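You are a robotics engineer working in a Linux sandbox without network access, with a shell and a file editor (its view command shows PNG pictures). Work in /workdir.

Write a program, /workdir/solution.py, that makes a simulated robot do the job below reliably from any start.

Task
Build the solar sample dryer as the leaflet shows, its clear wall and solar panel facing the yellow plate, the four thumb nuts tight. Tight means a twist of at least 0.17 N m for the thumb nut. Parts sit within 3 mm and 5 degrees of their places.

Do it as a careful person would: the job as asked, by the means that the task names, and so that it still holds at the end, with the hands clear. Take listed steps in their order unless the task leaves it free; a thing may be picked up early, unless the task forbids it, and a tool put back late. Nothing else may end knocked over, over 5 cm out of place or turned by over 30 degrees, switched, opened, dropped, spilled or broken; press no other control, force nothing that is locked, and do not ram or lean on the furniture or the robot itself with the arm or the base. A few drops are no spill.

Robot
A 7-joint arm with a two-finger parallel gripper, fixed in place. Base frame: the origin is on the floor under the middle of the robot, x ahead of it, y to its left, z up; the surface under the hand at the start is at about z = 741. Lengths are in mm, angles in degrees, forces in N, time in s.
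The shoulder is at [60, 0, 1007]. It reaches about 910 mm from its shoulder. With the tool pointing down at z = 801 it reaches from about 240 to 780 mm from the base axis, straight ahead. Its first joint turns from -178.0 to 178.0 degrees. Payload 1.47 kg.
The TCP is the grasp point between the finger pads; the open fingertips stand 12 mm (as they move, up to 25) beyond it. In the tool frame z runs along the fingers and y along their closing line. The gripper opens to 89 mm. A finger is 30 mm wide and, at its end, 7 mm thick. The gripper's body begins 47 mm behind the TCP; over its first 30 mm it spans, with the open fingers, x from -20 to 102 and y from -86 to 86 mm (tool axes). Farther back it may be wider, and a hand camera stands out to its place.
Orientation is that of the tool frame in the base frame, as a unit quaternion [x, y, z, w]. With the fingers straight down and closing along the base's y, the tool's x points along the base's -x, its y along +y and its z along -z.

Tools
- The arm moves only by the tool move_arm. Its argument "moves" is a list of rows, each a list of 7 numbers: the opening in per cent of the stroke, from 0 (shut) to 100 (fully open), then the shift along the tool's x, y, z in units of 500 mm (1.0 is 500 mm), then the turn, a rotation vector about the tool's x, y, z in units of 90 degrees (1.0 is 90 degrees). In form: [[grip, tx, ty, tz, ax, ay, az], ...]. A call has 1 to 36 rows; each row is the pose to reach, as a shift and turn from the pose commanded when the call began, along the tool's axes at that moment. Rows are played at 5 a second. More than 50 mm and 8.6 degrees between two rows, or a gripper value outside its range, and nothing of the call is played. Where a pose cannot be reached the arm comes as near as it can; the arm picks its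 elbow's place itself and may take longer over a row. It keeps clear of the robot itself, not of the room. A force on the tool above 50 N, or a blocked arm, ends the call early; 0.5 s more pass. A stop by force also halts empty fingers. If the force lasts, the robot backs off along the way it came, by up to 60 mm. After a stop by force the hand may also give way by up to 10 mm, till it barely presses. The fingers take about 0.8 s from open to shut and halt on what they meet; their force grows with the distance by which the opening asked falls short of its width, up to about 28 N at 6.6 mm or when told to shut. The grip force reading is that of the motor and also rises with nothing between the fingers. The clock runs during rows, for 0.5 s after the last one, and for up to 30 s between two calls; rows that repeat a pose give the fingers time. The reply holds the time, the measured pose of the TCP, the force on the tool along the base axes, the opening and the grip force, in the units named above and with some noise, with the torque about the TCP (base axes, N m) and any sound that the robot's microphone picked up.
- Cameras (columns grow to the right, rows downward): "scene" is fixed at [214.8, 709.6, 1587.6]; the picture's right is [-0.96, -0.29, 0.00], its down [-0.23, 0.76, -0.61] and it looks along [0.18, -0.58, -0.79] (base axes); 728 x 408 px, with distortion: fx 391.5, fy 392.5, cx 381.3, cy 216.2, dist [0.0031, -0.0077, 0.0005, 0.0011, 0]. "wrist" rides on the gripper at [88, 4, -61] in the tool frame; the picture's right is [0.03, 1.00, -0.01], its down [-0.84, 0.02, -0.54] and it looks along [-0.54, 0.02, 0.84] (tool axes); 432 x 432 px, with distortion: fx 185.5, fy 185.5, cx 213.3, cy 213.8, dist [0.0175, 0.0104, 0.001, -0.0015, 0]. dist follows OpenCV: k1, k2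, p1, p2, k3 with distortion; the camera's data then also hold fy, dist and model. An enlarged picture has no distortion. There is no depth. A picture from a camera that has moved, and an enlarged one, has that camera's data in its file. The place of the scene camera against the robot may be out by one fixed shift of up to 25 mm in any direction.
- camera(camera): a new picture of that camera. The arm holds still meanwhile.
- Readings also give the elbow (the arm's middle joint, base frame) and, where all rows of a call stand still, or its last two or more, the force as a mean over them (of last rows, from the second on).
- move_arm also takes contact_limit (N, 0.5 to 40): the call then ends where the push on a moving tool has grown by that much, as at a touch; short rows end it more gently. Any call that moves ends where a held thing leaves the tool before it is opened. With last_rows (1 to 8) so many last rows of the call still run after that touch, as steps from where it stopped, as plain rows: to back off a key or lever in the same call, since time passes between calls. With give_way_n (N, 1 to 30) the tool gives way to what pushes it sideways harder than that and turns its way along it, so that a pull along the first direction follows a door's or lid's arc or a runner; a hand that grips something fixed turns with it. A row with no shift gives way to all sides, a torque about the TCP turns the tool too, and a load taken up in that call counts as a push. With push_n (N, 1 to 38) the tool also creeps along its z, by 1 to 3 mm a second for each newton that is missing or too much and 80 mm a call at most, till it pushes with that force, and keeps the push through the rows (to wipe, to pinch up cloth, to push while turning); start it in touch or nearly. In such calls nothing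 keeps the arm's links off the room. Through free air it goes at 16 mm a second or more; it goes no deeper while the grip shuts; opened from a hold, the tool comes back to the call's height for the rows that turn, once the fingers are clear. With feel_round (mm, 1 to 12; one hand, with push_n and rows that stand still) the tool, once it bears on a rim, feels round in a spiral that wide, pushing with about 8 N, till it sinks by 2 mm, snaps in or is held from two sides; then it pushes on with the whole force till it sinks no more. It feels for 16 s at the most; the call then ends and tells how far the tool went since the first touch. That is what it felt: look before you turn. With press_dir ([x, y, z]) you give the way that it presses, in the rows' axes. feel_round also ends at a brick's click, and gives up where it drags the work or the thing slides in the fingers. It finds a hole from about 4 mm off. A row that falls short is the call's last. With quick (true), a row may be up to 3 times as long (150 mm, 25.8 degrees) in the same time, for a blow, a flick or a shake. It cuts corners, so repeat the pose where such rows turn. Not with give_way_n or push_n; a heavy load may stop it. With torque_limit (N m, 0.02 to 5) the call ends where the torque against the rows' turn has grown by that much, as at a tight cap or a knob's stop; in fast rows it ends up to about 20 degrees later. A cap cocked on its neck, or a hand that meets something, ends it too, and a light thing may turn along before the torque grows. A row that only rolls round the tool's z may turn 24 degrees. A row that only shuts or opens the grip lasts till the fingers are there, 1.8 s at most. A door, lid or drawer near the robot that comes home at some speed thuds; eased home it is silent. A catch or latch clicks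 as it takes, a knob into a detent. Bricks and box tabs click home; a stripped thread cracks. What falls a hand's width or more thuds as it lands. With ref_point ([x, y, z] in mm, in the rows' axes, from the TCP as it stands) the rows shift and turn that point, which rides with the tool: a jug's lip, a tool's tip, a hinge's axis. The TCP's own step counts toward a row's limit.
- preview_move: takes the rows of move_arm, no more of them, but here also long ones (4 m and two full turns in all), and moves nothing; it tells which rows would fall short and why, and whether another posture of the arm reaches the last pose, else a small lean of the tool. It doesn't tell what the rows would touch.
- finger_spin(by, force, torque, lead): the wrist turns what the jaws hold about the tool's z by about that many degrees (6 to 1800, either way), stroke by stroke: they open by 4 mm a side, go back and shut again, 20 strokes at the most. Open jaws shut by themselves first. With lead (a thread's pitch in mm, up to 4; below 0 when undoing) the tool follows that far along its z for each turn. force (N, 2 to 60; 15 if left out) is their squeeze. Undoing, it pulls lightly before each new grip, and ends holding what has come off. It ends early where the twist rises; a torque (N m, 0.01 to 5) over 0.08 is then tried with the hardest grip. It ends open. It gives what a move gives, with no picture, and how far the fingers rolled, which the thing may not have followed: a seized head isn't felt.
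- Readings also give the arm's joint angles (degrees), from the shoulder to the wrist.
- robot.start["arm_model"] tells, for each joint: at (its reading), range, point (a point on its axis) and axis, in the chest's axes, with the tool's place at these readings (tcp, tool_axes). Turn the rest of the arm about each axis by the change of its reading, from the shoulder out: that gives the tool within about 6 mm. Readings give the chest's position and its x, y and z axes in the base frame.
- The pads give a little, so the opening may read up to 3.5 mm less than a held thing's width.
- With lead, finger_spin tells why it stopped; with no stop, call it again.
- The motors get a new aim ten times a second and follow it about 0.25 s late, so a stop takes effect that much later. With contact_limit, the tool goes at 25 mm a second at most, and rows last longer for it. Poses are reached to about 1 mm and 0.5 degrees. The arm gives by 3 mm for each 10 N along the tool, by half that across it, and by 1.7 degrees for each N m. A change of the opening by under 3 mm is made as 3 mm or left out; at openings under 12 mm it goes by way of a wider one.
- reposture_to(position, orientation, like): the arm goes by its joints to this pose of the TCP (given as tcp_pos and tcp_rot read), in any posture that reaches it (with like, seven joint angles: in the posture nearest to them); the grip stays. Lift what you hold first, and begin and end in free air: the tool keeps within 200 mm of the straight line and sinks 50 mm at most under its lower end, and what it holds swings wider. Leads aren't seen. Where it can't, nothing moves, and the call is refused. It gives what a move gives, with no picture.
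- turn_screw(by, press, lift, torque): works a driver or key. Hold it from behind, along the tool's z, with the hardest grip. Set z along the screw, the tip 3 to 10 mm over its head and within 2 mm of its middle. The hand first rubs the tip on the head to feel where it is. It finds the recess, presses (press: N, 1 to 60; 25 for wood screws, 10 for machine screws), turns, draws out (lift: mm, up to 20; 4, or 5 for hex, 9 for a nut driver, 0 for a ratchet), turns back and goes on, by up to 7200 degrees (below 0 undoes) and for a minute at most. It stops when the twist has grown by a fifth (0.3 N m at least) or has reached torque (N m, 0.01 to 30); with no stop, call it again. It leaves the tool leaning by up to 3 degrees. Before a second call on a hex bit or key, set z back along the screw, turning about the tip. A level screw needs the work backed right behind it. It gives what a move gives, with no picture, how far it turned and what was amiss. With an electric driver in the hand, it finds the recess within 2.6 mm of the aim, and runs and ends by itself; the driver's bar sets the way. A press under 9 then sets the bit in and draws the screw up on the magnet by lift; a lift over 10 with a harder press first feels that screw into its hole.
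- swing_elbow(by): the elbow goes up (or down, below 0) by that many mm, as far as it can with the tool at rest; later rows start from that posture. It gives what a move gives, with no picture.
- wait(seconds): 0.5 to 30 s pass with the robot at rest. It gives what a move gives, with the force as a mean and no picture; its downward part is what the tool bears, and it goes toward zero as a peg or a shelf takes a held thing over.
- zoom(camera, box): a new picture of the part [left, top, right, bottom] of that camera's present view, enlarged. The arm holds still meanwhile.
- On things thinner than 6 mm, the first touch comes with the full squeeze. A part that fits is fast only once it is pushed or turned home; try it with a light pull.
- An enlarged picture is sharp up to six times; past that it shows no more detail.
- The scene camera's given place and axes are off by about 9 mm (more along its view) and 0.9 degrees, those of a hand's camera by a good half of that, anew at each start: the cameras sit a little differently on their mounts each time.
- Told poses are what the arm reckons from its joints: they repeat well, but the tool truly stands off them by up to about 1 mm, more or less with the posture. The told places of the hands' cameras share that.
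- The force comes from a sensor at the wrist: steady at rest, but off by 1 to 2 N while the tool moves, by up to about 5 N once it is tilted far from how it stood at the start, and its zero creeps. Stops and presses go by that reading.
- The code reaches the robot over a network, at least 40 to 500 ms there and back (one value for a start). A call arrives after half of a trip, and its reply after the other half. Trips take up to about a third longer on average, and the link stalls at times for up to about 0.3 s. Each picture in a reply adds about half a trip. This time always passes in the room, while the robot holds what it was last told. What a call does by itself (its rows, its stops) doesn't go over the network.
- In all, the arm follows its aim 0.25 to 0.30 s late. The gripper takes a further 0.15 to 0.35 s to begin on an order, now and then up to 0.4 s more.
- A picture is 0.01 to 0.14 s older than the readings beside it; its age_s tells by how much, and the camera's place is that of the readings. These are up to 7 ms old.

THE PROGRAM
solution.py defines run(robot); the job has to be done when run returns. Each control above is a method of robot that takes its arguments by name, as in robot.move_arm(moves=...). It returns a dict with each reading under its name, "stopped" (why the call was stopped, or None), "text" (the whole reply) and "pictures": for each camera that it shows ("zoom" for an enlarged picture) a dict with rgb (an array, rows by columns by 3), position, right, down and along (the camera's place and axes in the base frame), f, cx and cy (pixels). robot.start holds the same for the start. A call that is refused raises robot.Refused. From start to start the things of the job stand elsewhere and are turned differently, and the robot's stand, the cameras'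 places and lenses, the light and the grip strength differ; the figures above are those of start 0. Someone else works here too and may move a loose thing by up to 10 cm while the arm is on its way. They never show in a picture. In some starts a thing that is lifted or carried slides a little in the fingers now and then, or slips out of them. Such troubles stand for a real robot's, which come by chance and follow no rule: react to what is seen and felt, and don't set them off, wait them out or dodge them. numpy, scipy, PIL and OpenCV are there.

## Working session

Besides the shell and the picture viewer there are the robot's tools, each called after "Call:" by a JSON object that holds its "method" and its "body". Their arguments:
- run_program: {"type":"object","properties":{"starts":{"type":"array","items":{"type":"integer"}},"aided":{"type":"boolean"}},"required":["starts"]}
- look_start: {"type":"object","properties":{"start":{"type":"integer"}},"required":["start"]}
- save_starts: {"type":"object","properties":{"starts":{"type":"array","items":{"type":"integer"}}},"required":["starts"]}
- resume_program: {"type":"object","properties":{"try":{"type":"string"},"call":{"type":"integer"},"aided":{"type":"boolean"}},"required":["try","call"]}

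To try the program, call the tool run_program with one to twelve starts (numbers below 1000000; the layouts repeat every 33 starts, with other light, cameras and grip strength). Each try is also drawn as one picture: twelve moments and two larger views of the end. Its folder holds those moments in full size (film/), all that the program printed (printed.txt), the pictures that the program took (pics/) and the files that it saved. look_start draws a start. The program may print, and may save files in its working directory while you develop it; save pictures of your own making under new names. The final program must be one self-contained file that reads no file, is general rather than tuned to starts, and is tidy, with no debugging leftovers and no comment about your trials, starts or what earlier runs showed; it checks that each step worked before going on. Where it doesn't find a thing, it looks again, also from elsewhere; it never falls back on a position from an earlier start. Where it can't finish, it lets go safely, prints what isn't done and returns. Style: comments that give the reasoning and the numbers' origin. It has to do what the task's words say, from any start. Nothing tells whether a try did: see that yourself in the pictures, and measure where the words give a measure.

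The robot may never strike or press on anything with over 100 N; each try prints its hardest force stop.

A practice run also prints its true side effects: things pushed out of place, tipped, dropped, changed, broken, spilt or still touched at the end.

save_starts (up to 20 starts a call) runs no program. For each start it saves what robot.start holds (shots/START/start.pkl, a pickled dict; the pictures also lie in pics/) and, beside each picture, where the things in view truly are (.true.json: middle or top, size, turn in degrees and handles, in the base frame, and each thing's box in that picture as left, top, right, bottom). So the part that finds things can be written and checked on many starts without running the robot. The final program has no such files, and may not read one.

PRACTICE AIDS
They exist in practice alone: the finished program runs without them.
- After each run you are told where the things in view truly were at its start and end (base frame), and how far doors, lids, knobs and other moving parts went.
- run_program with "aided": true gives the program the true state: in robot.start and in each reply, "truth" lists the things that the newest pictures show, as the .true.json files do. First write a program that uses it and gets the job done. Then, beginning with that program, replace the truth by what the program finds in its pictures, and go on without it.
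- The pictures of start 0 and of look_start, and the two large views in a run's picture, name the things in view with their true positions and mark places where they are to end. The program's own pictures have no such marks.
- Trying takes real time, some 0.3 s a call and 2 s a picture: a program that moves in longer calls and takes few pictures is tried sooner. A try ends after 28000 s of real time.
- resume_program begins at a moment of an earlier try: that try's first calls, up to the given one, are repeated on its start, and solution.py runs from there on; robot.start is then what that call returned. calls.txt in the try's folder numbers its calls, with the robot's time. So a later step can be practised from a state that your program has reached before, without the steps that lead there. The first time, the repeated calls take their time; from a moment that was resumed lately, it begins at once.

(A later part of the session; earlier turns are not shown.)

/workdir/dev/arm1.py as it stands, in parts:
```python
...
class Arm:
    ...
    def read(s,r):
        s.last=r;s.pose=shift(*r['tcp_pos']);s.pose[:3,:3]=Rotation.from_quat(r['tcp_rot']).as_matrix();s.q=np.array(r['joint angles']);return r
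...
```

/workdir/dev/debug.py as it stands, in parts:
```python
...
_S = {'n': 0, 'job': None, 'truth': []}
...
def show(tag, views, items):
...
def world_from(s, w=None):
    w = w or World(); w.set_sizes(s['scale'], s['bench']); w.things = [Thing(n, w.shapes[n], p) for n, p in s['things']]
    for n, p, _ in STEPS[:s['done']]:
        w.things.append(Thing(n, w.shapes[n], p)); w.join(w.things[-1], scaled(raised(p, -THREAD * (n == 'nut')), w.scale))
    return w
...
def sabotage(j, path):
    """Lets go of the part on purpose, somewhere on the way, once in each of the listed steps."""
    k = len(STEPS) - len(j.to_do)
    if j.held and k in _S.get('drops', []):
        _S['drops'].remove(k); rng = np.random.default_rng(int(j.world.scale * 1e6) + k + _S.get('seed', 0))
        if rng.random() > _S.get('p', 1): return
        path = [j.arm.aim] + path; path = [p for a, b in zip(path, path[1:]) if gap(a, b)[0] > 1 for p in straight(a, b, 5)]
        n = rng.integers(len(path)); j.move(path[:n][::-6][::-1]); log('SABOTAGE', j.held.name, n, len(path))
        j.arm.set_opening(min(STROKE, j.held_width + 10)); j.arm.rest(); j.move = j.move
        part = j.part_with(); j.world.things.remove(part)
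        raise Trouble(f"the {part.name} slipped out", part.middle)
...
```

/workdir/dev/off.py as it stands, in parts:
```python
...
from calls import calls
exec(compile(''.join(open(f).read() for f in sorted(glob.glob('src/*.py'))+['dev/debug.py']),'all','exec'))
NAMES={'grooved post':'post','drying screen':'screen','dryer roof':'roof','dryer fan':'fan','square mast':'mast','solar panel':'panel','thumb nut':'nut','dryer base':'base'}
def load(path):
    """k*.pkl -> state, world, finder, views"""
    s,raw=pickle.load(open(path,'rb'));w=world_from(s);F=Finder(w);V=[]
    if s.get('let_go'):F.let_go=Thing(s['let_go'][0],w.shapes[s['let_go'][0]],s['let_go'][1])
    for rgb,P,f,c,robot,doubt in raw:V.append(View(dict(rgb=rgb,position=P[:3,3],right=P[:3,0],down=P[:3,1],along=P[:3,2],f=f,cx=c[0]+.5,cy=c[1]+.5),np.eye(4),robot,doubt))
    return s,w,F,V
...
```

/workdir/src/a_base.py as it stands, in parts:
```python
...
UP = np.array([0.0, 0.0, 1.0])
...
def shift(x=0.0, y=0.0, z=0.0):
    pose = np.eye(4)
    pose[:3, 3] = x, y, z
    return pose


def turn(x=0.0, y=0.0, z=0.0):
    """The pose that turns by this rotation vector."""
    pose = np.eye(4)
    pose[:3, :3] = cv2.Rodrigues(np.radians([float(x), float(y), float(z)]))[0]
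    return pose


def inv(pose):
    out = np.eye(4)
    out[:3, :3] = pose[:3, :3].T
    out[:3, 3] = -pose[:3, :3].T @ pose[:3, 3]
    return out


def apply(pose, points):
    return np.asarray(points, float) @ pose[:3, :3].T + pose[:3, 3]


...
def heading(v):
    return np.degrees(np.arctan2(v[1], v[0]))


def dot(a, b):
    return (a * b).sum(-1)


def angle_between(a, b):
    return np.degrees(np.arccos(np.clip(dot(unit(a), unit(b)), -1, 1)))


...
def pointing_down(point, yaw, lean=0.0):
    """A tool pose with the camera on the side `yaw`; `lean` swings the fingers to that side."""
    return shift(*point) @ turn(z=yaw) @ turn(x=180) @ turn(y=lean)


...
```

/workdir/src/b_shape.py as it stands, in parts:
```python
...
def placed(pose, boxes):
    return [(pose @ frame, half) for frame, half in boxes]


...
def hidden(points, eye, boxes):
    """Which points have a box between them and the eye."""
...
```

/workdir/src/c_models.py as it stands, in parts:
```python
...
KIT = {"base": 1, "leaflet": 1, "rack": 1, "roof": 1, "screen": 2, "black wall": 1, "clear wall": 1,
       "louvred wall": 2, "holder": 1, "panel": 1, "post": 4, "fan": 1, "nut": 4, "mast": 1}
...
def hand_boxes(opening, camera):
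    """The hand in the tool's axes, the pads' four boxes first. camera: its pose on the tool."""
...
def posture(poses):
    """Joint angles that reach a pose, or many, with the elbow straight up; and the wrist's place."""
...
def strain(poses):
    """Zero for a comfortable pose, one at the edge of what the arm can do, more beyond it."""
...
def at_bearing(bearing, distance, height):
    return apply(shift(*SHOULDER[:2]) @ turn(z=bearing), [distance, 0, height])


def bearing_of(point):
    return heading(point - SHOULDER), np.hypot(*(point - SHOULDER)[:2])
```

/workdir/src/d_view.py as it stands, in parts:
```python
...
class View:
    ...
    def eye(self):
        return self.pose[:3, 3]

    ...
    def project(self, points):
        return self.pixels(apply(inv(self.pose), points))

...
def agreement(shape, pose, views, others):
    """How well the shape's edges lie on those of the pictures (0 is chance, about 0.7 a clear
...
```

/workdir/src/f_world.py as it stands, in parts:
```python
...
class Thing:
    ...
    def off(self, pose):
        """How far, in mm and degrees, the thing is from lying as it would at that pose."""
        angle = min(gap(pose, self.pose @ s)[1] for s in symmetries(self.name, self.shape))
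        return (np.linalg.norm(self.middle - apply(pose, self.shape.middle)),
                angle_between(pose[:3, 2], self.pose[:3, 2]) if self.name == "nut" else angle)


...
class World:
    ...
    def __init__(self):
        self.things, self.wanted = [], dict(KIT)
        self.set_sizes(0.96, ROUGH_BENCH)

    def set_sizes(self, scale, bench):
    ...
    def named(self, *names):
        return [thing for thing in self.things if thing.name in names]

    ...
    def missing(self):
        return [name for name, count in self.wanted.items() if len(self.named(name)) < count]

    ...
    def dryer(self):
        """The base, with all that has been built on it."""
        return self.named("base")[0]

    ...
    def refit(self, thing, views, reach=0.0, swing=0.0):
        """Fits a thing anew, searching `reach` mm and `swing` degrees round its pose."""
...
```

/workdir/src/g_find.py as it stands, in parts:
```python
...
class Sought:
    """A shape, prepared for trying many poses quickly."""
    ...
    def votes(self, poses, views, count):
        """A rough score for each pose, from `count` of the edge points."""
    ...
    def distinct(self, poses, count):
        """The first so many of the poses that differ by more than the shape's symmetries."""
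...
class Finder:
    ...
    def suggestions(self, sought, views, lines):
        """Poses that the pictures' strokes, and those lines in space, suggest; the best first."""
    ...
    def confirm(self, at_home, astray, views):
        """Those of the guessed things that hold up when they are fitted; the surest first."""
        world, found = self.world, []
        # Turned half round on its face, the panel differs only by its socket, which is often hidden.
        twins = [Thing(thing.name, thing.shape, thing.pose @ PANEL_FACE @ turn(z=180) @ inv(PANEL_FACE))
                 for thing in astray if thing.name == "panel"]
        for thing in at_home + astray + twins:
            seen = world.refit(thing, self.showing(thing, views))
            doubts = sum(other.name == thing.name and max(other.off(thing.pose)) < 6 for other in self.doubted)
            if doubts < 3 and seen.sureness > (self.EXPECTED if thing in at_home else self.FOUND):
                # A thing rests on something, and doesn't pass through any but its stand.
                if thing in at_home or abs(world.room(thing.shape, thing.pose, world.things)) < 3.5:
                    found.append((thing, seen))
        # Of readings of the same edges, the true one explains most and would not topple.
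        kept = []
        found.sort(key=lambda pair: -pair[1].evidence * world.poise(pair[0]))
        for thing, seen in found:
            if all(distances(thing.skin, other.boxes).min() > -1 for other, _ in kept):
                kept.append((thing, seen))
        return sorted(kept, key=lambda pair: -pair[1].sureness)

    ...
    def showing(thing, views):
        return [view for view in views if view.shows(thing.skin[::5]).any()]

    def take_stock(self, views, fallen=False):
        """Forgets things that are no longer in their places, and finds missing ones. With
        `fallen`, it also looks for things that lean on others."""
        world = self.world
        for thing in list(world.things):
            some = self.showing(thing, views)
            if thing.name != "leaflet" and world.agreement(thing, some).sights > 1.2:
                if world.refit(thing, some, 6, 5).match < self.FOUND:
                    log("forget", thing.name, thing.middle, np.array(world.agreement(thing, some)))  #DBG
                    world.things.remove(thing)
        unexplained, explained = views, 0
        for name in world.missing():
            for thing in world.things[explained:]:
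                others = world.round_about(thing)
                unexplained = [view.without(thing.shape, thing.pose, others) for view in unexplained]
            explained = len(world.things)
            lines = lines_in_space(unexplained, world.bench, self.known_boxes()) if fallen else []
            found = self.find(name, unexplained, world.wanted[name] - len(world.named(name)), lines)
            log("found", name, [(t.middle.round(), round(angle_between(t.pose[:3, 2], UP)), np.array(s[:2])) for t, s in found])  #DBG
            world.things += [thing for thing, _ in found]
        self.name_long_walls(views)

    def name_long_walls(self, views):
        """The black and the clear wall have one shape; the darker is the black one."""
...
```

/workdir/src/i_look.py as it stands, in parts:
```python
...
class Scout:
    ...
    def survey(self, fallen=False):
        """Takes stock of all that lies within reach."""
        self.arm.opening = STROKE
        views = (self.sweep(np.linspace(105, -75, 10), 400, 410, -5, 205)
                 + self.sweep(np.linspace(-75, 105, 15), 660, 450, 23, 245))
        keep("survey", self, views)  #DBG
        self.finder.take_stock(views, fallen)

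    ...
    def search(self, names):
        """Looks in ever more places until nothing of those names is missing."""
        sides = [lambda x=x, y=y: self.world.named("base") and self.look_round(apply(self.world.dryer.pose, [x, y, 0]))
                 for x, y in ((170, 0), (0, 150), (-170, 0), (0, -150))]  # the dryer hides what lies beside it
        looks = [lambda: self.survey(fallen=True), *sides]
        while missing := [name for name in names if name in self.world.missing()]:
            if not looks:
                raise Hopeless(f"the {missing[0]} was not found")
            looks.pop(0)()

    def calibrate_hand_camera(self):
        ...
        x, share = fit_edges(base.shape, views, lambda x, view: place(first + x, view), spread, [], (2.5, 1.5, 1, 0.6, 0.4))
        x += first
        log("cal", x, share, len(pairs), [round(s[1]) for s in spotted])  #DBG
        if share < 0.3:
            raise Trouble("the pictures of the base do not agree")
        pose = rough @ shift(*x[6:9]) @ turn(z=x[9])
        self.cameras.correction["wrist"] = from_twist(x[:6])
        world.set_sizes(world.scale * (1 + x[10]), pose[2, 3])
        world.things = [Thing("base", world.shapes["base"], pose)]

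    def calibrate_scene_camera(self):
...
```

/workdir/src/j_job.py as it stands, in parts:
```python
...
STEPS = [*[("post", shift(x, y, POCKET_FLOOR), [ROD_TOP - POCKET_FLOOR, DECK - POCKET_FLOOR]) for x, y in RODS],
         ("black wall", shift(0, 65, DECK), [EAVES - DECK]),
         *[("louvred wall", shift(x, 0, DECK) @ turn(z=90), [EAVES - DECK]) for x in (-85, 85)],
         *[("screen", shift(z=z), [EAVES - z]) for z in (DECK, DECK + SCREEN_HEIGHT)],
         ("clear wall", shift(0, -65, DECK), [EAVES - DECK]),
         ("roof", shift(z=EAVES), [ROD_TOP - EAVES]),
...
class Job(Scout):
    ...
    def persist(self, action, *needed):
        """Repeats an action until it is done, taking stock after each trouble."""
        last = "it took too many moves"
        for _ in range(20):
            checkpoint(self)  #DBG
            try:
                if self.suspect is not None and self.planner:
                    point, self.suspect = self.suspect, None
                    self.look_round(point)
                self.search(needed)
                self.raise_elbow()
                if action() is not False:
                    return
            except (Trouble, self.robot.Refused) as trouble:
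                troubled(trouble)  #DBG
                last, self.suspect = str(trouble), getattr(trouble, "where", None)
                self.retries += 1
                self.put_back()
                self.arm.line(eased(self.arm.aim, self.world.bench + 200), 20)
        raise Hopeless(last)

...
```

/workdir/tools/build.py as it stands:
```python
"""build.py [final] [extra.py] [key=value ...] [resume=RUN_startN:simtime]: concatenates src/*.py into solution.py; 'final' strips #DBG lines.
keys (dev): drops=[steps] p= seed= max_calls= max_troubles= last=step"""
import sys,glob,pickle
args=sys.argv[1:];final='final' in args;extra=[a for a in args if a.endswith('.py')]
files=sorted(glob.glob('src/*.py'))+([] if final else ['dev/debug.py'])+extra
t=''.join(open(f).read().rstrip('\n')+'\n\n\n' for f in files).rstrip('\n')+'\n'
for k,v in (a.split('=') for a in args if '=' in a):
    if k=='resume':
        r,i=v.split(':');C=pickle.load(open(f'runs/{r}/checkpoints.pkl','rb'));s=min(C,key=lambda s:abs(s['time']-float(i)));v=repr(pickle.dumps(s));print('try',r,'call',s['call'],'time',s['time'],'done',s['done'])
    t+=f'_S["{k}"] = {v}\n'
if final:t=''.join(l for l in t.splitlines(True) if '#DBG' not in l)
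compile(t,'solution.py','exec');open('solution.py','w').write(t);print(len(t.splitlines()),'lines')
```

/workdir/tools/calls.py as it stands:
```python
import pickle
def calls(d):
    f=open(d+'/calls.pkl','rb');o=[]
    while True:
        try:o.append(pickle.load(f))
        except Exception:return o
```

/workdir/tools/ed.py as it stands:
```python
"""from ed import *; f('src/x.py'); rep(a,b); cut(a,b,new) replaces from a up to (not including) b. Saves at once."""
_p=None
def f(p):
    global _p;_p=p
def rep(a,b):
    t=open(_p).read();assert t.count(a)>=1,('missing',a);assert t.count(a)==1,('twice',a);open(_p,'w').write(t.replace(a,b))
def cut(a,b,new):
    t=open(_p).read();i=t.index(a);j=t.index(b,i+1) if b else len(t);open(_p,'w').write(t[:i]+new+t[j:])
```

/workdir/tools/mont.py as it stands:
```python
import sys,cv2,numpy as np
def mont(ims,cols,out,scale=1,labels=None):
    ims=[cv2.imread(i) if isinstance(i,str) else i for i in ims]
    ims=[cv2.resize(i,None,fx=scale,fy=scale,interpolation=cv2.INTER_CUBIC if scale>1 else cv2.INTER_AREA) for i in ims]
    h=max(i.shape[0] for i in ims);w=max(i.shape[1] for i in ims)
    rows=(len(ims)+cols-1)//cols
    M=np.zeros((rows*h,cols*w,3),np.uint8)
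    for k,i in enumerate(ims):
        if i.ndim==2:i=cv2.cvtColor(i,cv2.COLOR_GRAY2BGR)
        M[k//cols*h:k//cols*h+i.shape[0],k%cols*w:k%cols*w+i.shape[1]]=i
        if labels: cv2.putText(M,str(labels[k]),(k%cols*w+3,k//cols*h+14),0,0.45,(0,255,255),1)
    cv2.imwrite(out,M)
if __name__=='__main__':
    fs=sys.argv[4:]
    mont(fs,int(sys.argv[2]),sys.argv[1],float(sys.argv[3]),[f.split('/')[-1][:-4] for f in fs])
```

```bash
cd /workdir && cat > dev/t_survey.py <<'E'
"""t_survey.py dirs..: re-runs the first survey of those tries and compares with the truth."""
exec(open('dev/off.py').read())
def log(*a):pass
for d in sys.argv[1:]:
    s,w,F,V=load(d+'/k01_survey.pkl');truth=pickle.load(open(d+'/checkpoints.pkl','rb'))[0]['truth'];t0=time.time();F.take_stock(V)
    un=[(u['name'],round(x)) for u in truth if (x:=min([np.linalg.norm(t.middle-u['centre']) for t in w.named(NAMES.get(u['name'],u['name']))],default=99))>4.5]
    print(d[5:],'%.0fs'%(time.time()-t0),'missing',w.missing(),'off',un,[(t.name,round(angle_between(t.pose[:3,2],UP))) for t in w.things if abs(t.pose[2,2])<.99],flush=True)
E
(OMP_NUM_THREADS=1 python dev/t_survey.py runs/025_start{1,5,13,16,17} > /tmp/a.txt 2>&1 &  OMP_NUM_THREADS=1 python dev/t_survey.py runs/025_start{18,19,41,43,48} > /tmp/b.txt 2>&1; wait); cat /tmp/a.txt /tmp/b.txt; grep -E "found .* \[\]|keep .* survey" runs/025_start1/printed.txt | cut -c1-100
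```

```text
025_start1 35s missing ['post'] off [('grooved post', 53)] []
025_start5 36s missing [] off [] []
025_start13 40s missing [] off [('dryer base', 5)] []
025_start16 30s missing [] off [] [('panel', 67)]
025_start17 33s missing [] off [('dryer base', 5)] []
025_start18 34s missing [] off [('dryer base', 5)] []
025_start19 35s missing [] off [('dryer base', 6)] []
025_start41 27s missing [] off [('dryer base', 5)] [('panel', 67)]
025_start43 37s missing [] off [] []
025_start48 29s missing [] off [('dryer base', 6)] []
 125.9 keep 1 survey
 284.4 keep 2 survey
```

```bash
cd /workdir && cat > /tmp/x.py <<'E'
exec(open('dev/off.py').read())
import os,shutil
d='runs/025_start1';s,w,F,V=load(d+'/k01_survey.pkl');s2=[c for c in pickle.load(open(d+'/checkpoints.pkl','rb')) if c['time']>285][0]
print([(n,p[:3,3].round()) for n,p in s2['things'] if n=='post'])
so=Sought('post',w.shapes['post']);P=F.suggestions(so,V,[]);print(len(P))
D=so.distinct(P,18)
for p,v in zip(D,so.votes(np.array(D),V,160)):print(apply(p,so.shape.middle).round(),round(angle_between(p[:3,2],UP)),round(v,2))
E
python /tmp/x.py; grep "found post" runs/025_start1/printed.txt | sed -E 's/array//g; s/ +/ /g'
```

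```text
[('post', array([419.,  77., 742.])), ('post', array([380., 151., 742.])), ('post', array([463., 104., 742.]))]
800
[419.  77. 787.] 0 0.52
[380. 151. 787.] 0 0.49
[619. 197. 787.] 0 0.43
[654.  64. 754.] 90 0.32
[390. 161. 787.] 0 0.32
[562. 356. 754.] 90 0.32
[616. 411. 754.] 90 0.31
[346. 468. 754.] 90 0.31
[686.  36. 754.] 90 0.3
[442. 229. 774.] 90 0.3
[371. 140. 787.] 0 0.29
[429.  87. 787.] 0 0.29
[464. 108. 787.] 0 0.29
[236. 303. 754.] 90 0.29
[561. 361. 774.] 90 0.28
[410.  67. 787.] 0 0.27
[306. 305. 754.] 90 0.27
[549. 197. 774.] 90 0.27
 125.9 found post [(([419., 77., 787.]), 0, ([0.57, 4.65])), (([619., 197., 787.]), 0, ([0.58, 3.66])), (([380., 151., 787.]), 0, ([0.54, 5.9 ]))]
 284.4 found post [(([463., 104., 787.]), 0, ([0.56, 2.1 ]))]
```

```bash
cd /workdir && PYTHONPATH=tools python - <<'E'
from ed import *
f('src/g_find.py')
rep("""        unexplained, explained = views, 0
        for name in world.missing():
""","""        unexplained, explained, names = views, 0, world.missing()
        for name in names:
""")
rep("""            world.things += [thing for thing, _ in found]
""","""            world.things += [thing for thing, _ in found]
            if found and name in world.missing():  # the clearer ones may have crowded it out
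                names.append(name)
""")
E
python dev/t_survey.py runs/025_start1
```

```text
025_start1 38s missing ['post'] off [('grooved post', 53)] []
```

```bash
cd /workdir && cat > /tmp/x.py <<'E'
exec(open('dev/off.py').read())
import os,shutil
d='runs/025_start1';s,w,F,V=load(d+'/k01_survey.pkl');s2=[c for c in pickle.load(open(d+'/checkpoints.pkl','rb')) if c['time']>285][0]
T=[Thing(n,w.shapes[n],p) for n,p in s2['things'] if n=='post'];t=T[2];S=F.showing(t,V)
print([np.round(w.agreement(t,[v])[:2],2) for v in S]);print(heading(t.pose[:3,0]));print(w.refit(t,S,6,10),t.middle,heading(t.pose[:3,0]))
shutil.rmtree('v/h');os.makedirs('v/h');os.chdir('v/h');show('x',S,T[::-1])
for f,v in zip(sorted(glob.glob('*.jpg')),S):
    im=cv2.imread(f);c=v.project(t.middle)*2;cv2.imwrite(f,cv2.getRectSubPix(im,(240,240),tuple(map(float,c))))
E
python /tmp/x.py; python tools/mont.py v/m1.png 6 1.2 v/h/*
```

```text
[array([0.71, 0.29]), array([0.73, 0.22]), array([0.71, 0.53]), array([0.52, 0.05]), array([0.47, 0.4 ]), array([0.51, 0.48]), array([0.38, 0.28])]
-59.97684417955136
Agreement(match=np.float64(0.5864012481818486), sights=np.float64(2.253192940738818), sureness=np.float64(0.5174991406883004), evidence=np.float64(257.82639385470947)) [463.17 104.4  787.01] -59.87137567283386
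```

View /workdir/v/m1.png

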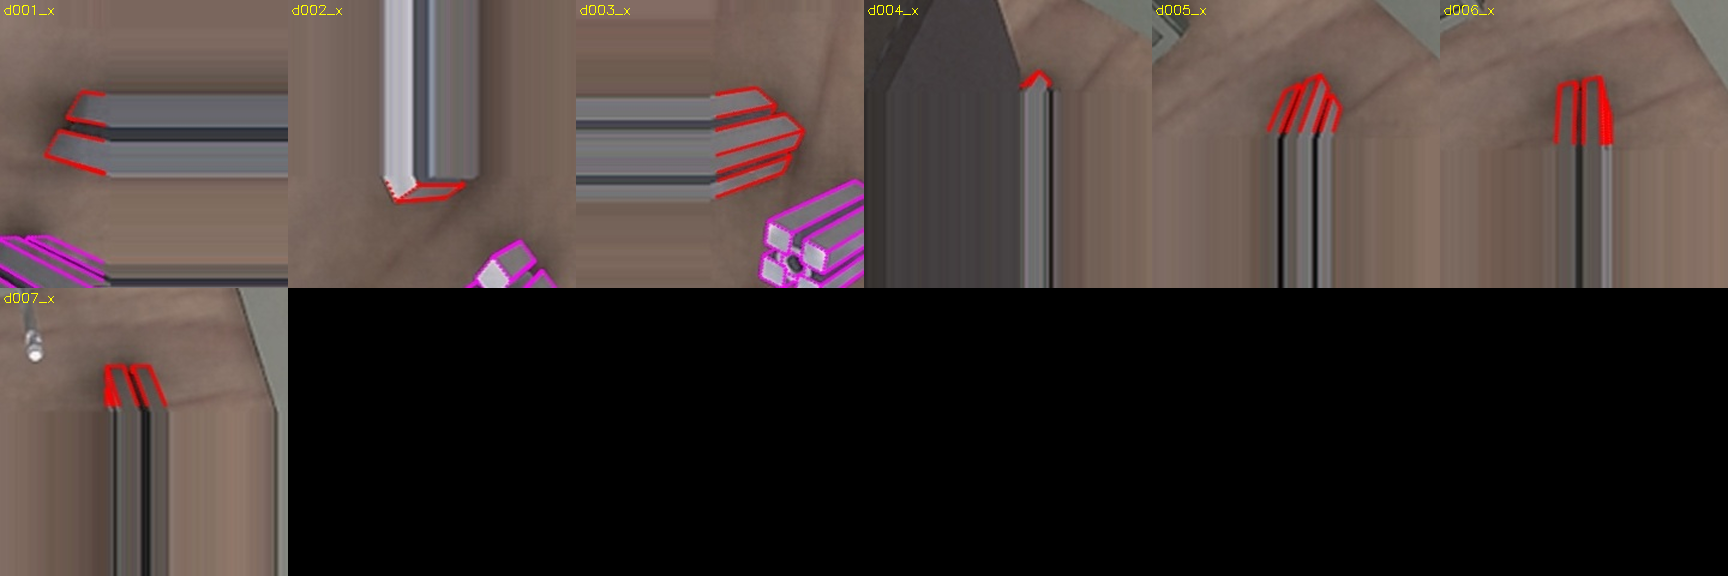

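```bash
cd /workdir && cat > /tmp/x.py <<'E'
exec(open('dev/off.py').read())
import os,shutil
d='runs/025_start1';s,w,F,V=load(d+'/k01_survey.pkl')
for v in V[:10]:print(np.round(bearing_of(v.eye)),round(v.eye[2]-w.bench),round(v.f),v.centre,v.project([463,104,787]))
shutil.rmtree('v/h');os.makedirs('v/h');os.chdir('v/h');show('x',V[3:7],w.things)
E
python /tmp/x.py; python tools/mont.py v/m1.png 4 0.5 v/h/*
```

```text
[105. 398.] 407 313 [191.3 271.4] [465.01 316.86]
[ 85. 399.] 407 314 [189.8 272.1] [505.33 247.55]
[ 65. 399.] 407 314 [190.9 271.9] [506.8  152.44]
[ 45. 398.] 407 314 [191.3 272. ] [444.72  50.22]
[ 25. 398.] 407 313 [191.9 271. ] [306.11 -21.23]
[  5. 398.] 407 315 [190.1 272.9] [134.08 -12.38]
[-15. 399.] 407 313 [191.4 271.5] [ 5.2  55.77]
[-35. 399.] 407 313 [189.8 271.5] [-54.11 149.12]
[-55. 399.] 407 313 [189.7 271.3] [-54.01 235.16]
[-75. 398.] 407 312 [190.4 270.9] [-26.48 301.46]
```

View /workdir/v/m1.png

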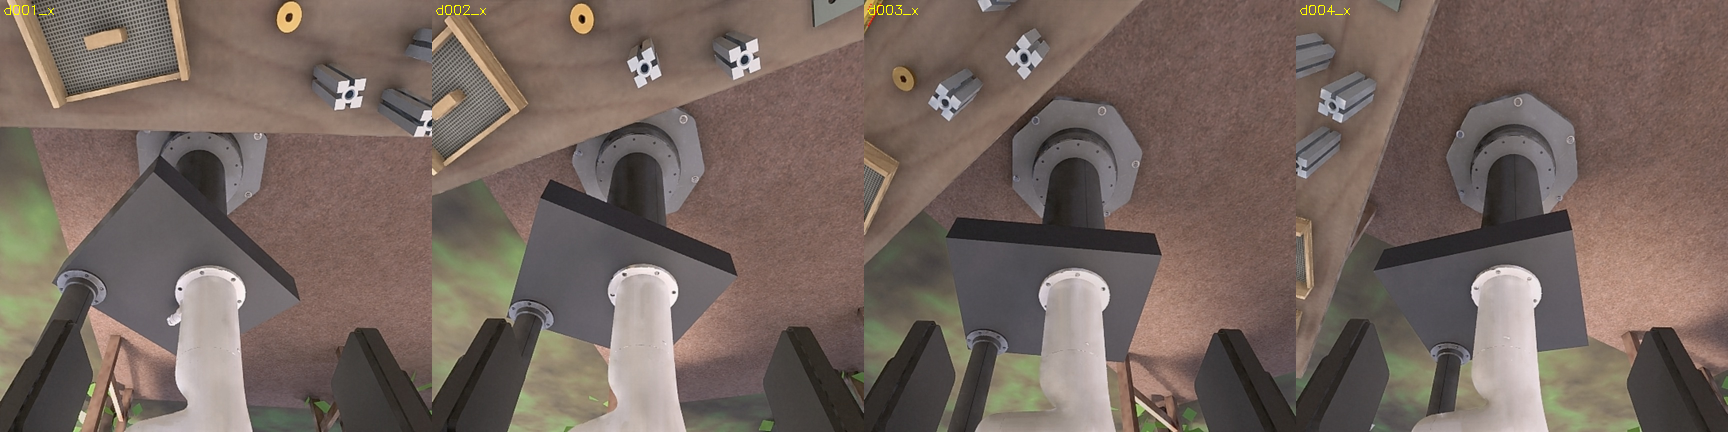

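```bash
cd /workdir && PYTHONPATH=tools python - <<'E'
from ed import *
f('src/g_find.py')
rep("""        unexplained, explained, names = views, 0, world.missing()
        for name in names:
""","""        unexplained, explained = views, 0
        for name in world.missing():
""")
rep("""            if found and name in world.missing():  # the clearer ones may have crowded it out
                names.append(name)
""","")
E
cat > /tmp/x.py <<'E'
exec(open('dev/off.py').read())
L=[]
for d in sorted(glob.glob('runs/02[45]_start*/checkpoints.pkl')):
    s=pickle.load(open(d,'rb'))[0];l=s['lenses']['wrist'];L.append((l['f'],l['cx'],l['cy'],l['shape'],s['mount']))
print([(round(f),sh[:2],round(angle_between(m[:3,2],UP))) for f,_,_,sh,m in L])
def cover(rings):
    rows=[]
    for f,cx,cy,sh,m in L:
        R=np.arange(200,921,40);B=np.arange(-20,40,1.);n=np.zeros((len(R),len(B)));st=0
        P=np.array([[at_bearing(b,r,741) for b in B] for r in R])
        for bs,dist,h,lean,margin in rings:
            for b in bs:
                p=pointing_down([0,0,0],b,lean);p=shift(*at_bearing(b,dist,741+h)-apply(p,m[:3,3]))@p;st=max(st,strain(p));c=p@m
                l=apply(inv(c),at_bearing(b,dist,741));size=np.array(sh[1::-1]);lo,hi=(np.clip([cx,cy]+f*(l[:2]+k*margin)/l[2],0,size) for k in(-1,1))
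                half=size/2*np.clip(((hi-lo)/size).max(),1/6,.99);mid=np.clip((lo+hi)/2,half,size-half);ok=True
                for z in (0,95):
                    Q=P+z*UP;q=apply(inv(c),Q);px=[cx,cy]+f*q[...,:2]/q[...,2:];ok=ok&(np.abs(px-mid)<half-8).all(-1)&~hidden(Q.reshape(-1,3),c[:3,3],placed(p,hand_boxes(89,m))).reshape(n.shape)
                n+=ok
        rows.append([*n.min(1),st])
    return np.min(rows,0)[:-1].astype(int),np.max(rows,0)[-1]
print(np.arange(200,921,40))
o=(np.linspace(-75,105,15),660,450,23,245)
print(cover([(np.linspace(105,-75,10),400,410,-5,205),o]))
for a in ((470,410,5,215),(480,420,8,225),(460,410,10,215),(480,420,0,215),(450,410,15,225)):print(a,cover([(np.linspace(105,-75,12),*a),o]))
E
python /tmp/x.py
```

```text
[(248, (432, 432), 36), (220, (432, 432), 27), (222, (432, 432), 30), (221, (432, 432), 27), (200, (432, 432), 28), (231, (432, 432), 27), (215, (432, 432), 29), (240, (432, 432), 36), (220, (432, 432), 31), (230, (432, 432), 35), (221, (432, 432), 28), (208, (432, 432), 33), (248, (432, 432), 36), (222, (432, 432), 30), (227, (432, 432), 29), (235, (432, 432), 29), (214, (432, 432), 27), (214, (432, 432), 35), (222, (432, 432), 30), (246, (432, 432), 33), (199, (432, 432), 31), (240, (432, 432), 36)]
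[200 240 280 320 360 400 440 480 520 560 600 640 680 720 760 800 840 880 920]
(array([2, 4, 4, 3, 2, 0, 0, 1, 2, 2, 2, 2, 2, 2, 2, 1, 0, 0, 0]), np.float64(0.0))
(470, 410, 5, 215) (array([0, 0, 0, 2, 3, 3, 2, 3, 2, 3, 2, 2, 2, 2, 2, 1, 0, 0, 0]), np.float64(0.0))
(480, 420, 8, 225) (array([0, 0, 0, 2, 3, 3, 2, 3, 4, 3, 2, 2, 2, 2, 2, 1, 0, 0, 0]), np.float64(0.0))
(460, 410, 10, 215) (array([0, 0, 0, 3, 3, 3, 2, 3, 4, 3, 2, 2, 2, 2, 2, 1, 0, 0, 0]), np.float64(0.0))
(480, 420, 0, 215) (array([0, 0, 0, 2, 3, 3, 2, 3, 2, 3, 2, 2, 2, 2, 2, 1, 0, 0, 0]), np.float64(0.0))
(450, 410, 15, 225) (array([0, 0, 1, 3, 3, 3, 2, 3, 4, 3, 2, 2, 2, 2, 2, 1, 0, 0, 0]), np.float64(0.0))
```

```bash
cd /workdir && sed -i '/^o=(np/,$d' /tmp/x.py && cat >> /tmp/x.py <<'E'
for a,o in (((430,410,12,240),(680,450,30,255)),((420,410,15,240),(690,450,30,260)),((410,420,15,230),(680,460,32,265)),((420,410,10,235),(690,450,33,250))):print(a,o,*cover([(np.linspace(105,-75,10),*a),(np.linspace(-75,105,15),*o)]))
m=L[0][4]
for d,h,l in ((400,410,-5),(420,410,10),(420,410,15),(660,450,23),(690,450,30)):
    p=pointing_down([0,0,0],0,l);p=shift(*at_bearing(0,d,741+h)-apply(p,m[:3,3]))@p;print(d,l,posture(p)[0],p[2,3]-741)
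E
python /tmp/x.py | tail -n +2
```

```text
[200 240 280 320 360 400 440 480 520 560 600 640 680 720 760 800 840 880 920]
(430, 410, 12, 240) (680, 450, 30, 255) [0 1 3 3 3 2 2 2 2 2 2 2 2 2 2 2 1 0 0] 0.0
(420, 410, 15, 240) (690, 450, 30, 260) [0 1 3 3 3 2 2 2 2 2 2 2 2 2 2 2 1 0 0] 0.0
(410, 420, 15, 230) (680, 460, 32, 265) [0 1 3 3 2 2 2 1 2 2 2 2 2 2 2 2 2 0 0] 0.0
(420, 410, 10, 235) (690, 450, 33, 250) [0 1 3 3 3 2 2 1 2 2 2 2 2 2 2 2 1 0 0] 0.0
400 -5 [ -0.09 -28.59  -0.   121.9   -0.01  91.69  -0.09] 353.3329590136168
420 10 [ -0.09 -34.72  -0.   133.49   0.02  71.23  -0.1 ] 331.0656498851881
420 15 [ -0.1  -37.51  -0.   138.09   0.03  64.42  -0.11] 324.77335184368394
660 23 [-0.05  6.71  0.   95.57  0.03 54.72 -0.06] 356.0729009342185
690 30 [-0.05 10.67  0.   95.07  0.04 44.26 -0.07] 349.9547589155254
```

```bash
cd /workdir && PYTHONPATH=tools python - <<'E'
from ed import *
f('src/i_look.py')
rep("400, 410, -5, 205)","430, 410, 12, 240)"); rep("660, 450, 23, 245)","680, 450, 30, 255)")
rep("""            looks.pop(0)()""","""            self.retries += 1
            looks.pop(0)()""")
E
grep -E -A4 "is not where it was seen" runs/0{17,18,24,25}_start*/printed.txt | grep -E "TROUBLE|found|forget" | sed -E 's/array//g; s/ +/ /g; s/runs.//; s/.printed.txt//' | cut -c1-130; grep -c . /dev/null; echo; grep -E "look .*\[" runs/0{18,24,25}_start*/printed.txt | python -c "
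import sys,re
for l in sys.stdin:
    v=[float(x) for x in re.findall(r'-?\d+\.\d*',l.split('[')[1])]
    if max(map(abs,v[:3]))>4: print(re.sub(' +',' ',l[5:].strip().replace('/printed.txt',''))[:110])"
```

```text
018_start11: 580.3 TROUBLE the roof is not where it was seen
018_start11- 595.5 found roof [(([528., 95., 747.]), 0, ([0.62, 5.95]))]
024_start1: 600.0 TROUBLE the roof is not where it was seen
024_start1- 615.6 found roof [(([645., 48., 754.]), 0, ([0.65, 5.91]))]
024_start12:1790.7 TROUBLE the panel is not where it was seen
024_start12-1805.0 found panel [(([ 492., -187., 751.]), 67, ([0.62, 5.92]))]
024_start15:1858.5 TROUBLE the panel is not where it was seen
024_start15-1876.5 found panel [(([720., 264., 763.]), 49, ([0.51, 5.06]))]
025_start41:2005.6 TROUBLE the panel is not where it was seen
025_start41-2020.0 found panel [(([628., 103., 762.]), 67, ([0.63, 6. ]))]
0

018_start11: 510.7 look clear wall [-13.3 -5.1 1.3 -3.1 0.5 0.2] [0.68]
024_start12:1790.7 look panel [-8. -1.5 8.7 0.2 1.3 -0.4] [0.1]
024_start15: 405.3 look black wall [-11. -6.5 1.4 -3.5 0.7 0.5] [0.6]
024_start15: 408.1 look black wall [ 0.6 5.1 -3. 2.6 -0.8 -0.4] [0.39 0.63]
025_start1: 500.1 look black wall [-4.4 0.6 -0.6 0.6 2.6 -0.5] [0.45]
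025_start41:2005.6 look panel [-0. 8.5 2.5 -3.5 -0. 3.3] [0.08]grep: runs/017_start*/printed.txt: No such file or directory
```

```bash
cd /workdir && python - <<'E'
exec(open('dev/off.py').read())
for d in ('018_start11','024_start1'):
    C=pickle.load(open(f'runs/{d}/checkpoints.pkl','rb'));print(sorted({(*p[:2,3].round(-1).tolist(),round(heading(p[:3,0]))) for c in C for n,p in c['things'] if n=='roof'}))
E
PYTHONPATH=tools python - <<'E'
from ed import *
f('src/g_find.py')
rep("""        for thing in at_home + astray + twins:
""","""        for thing in at_home + astray + twins:
            if thing.name == "base" and dot(thing.pose[:3, 1], world.rear) < 0:
                thing.pose = thing.pose @ turn(z=180)  # pushed aside, it still faces much the same way
""")
f('src/f_world.py')
rep("""        self.things, self.wanted = [], dict(KIT)
""","""        self.things, self.wanted = [], dict(KIT)
        self.rear = None  # the direction away from the base's yellow plate
""")
f('src/i_look.py')
rep("""        world.things = [Thing("base", world.shapes["base"], pose)]
""","""        world.things, world.rear = [Thing("base", world.shapes["base"], pose)], pose[:3, 1]
""")
f('dev/debug.py')
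rep("""    for n, p, _ in STEPS[:s['done']]:
""","""    w.rear = w.dryer.pose[:3, 1] if w.named('base') else None
    for n, p, _ in STEPS[:s['done']]:
""")
rep("""    if j.held and k in _S.get('drops', []):""","""    if j.held and _S.get('moves') and k == int(j.world.scale * 1e6) % 18:
        _S['moves'] = 0; a = j.world.scale * 1e5; j.world.dryer.pose = shift(60 * np.cos(a), 60 * np.sin(a)) @ j.world.dryer.pose; log('SABOTAGE base belief moved')
    if j.held and k in _S.get('drops', []):""")
E
python tools/build.py "drops=[0,1,2,3,4,5,6,7,8,9,10,11,12,13,14,15,16,17]" p=0.17 seed=1 moves=1 max_troubles=12 max_calls=1500
```

```text
[(560.0, 110.0, -137)]
[(590.0, 0.0, 138)]
2268 lines
```

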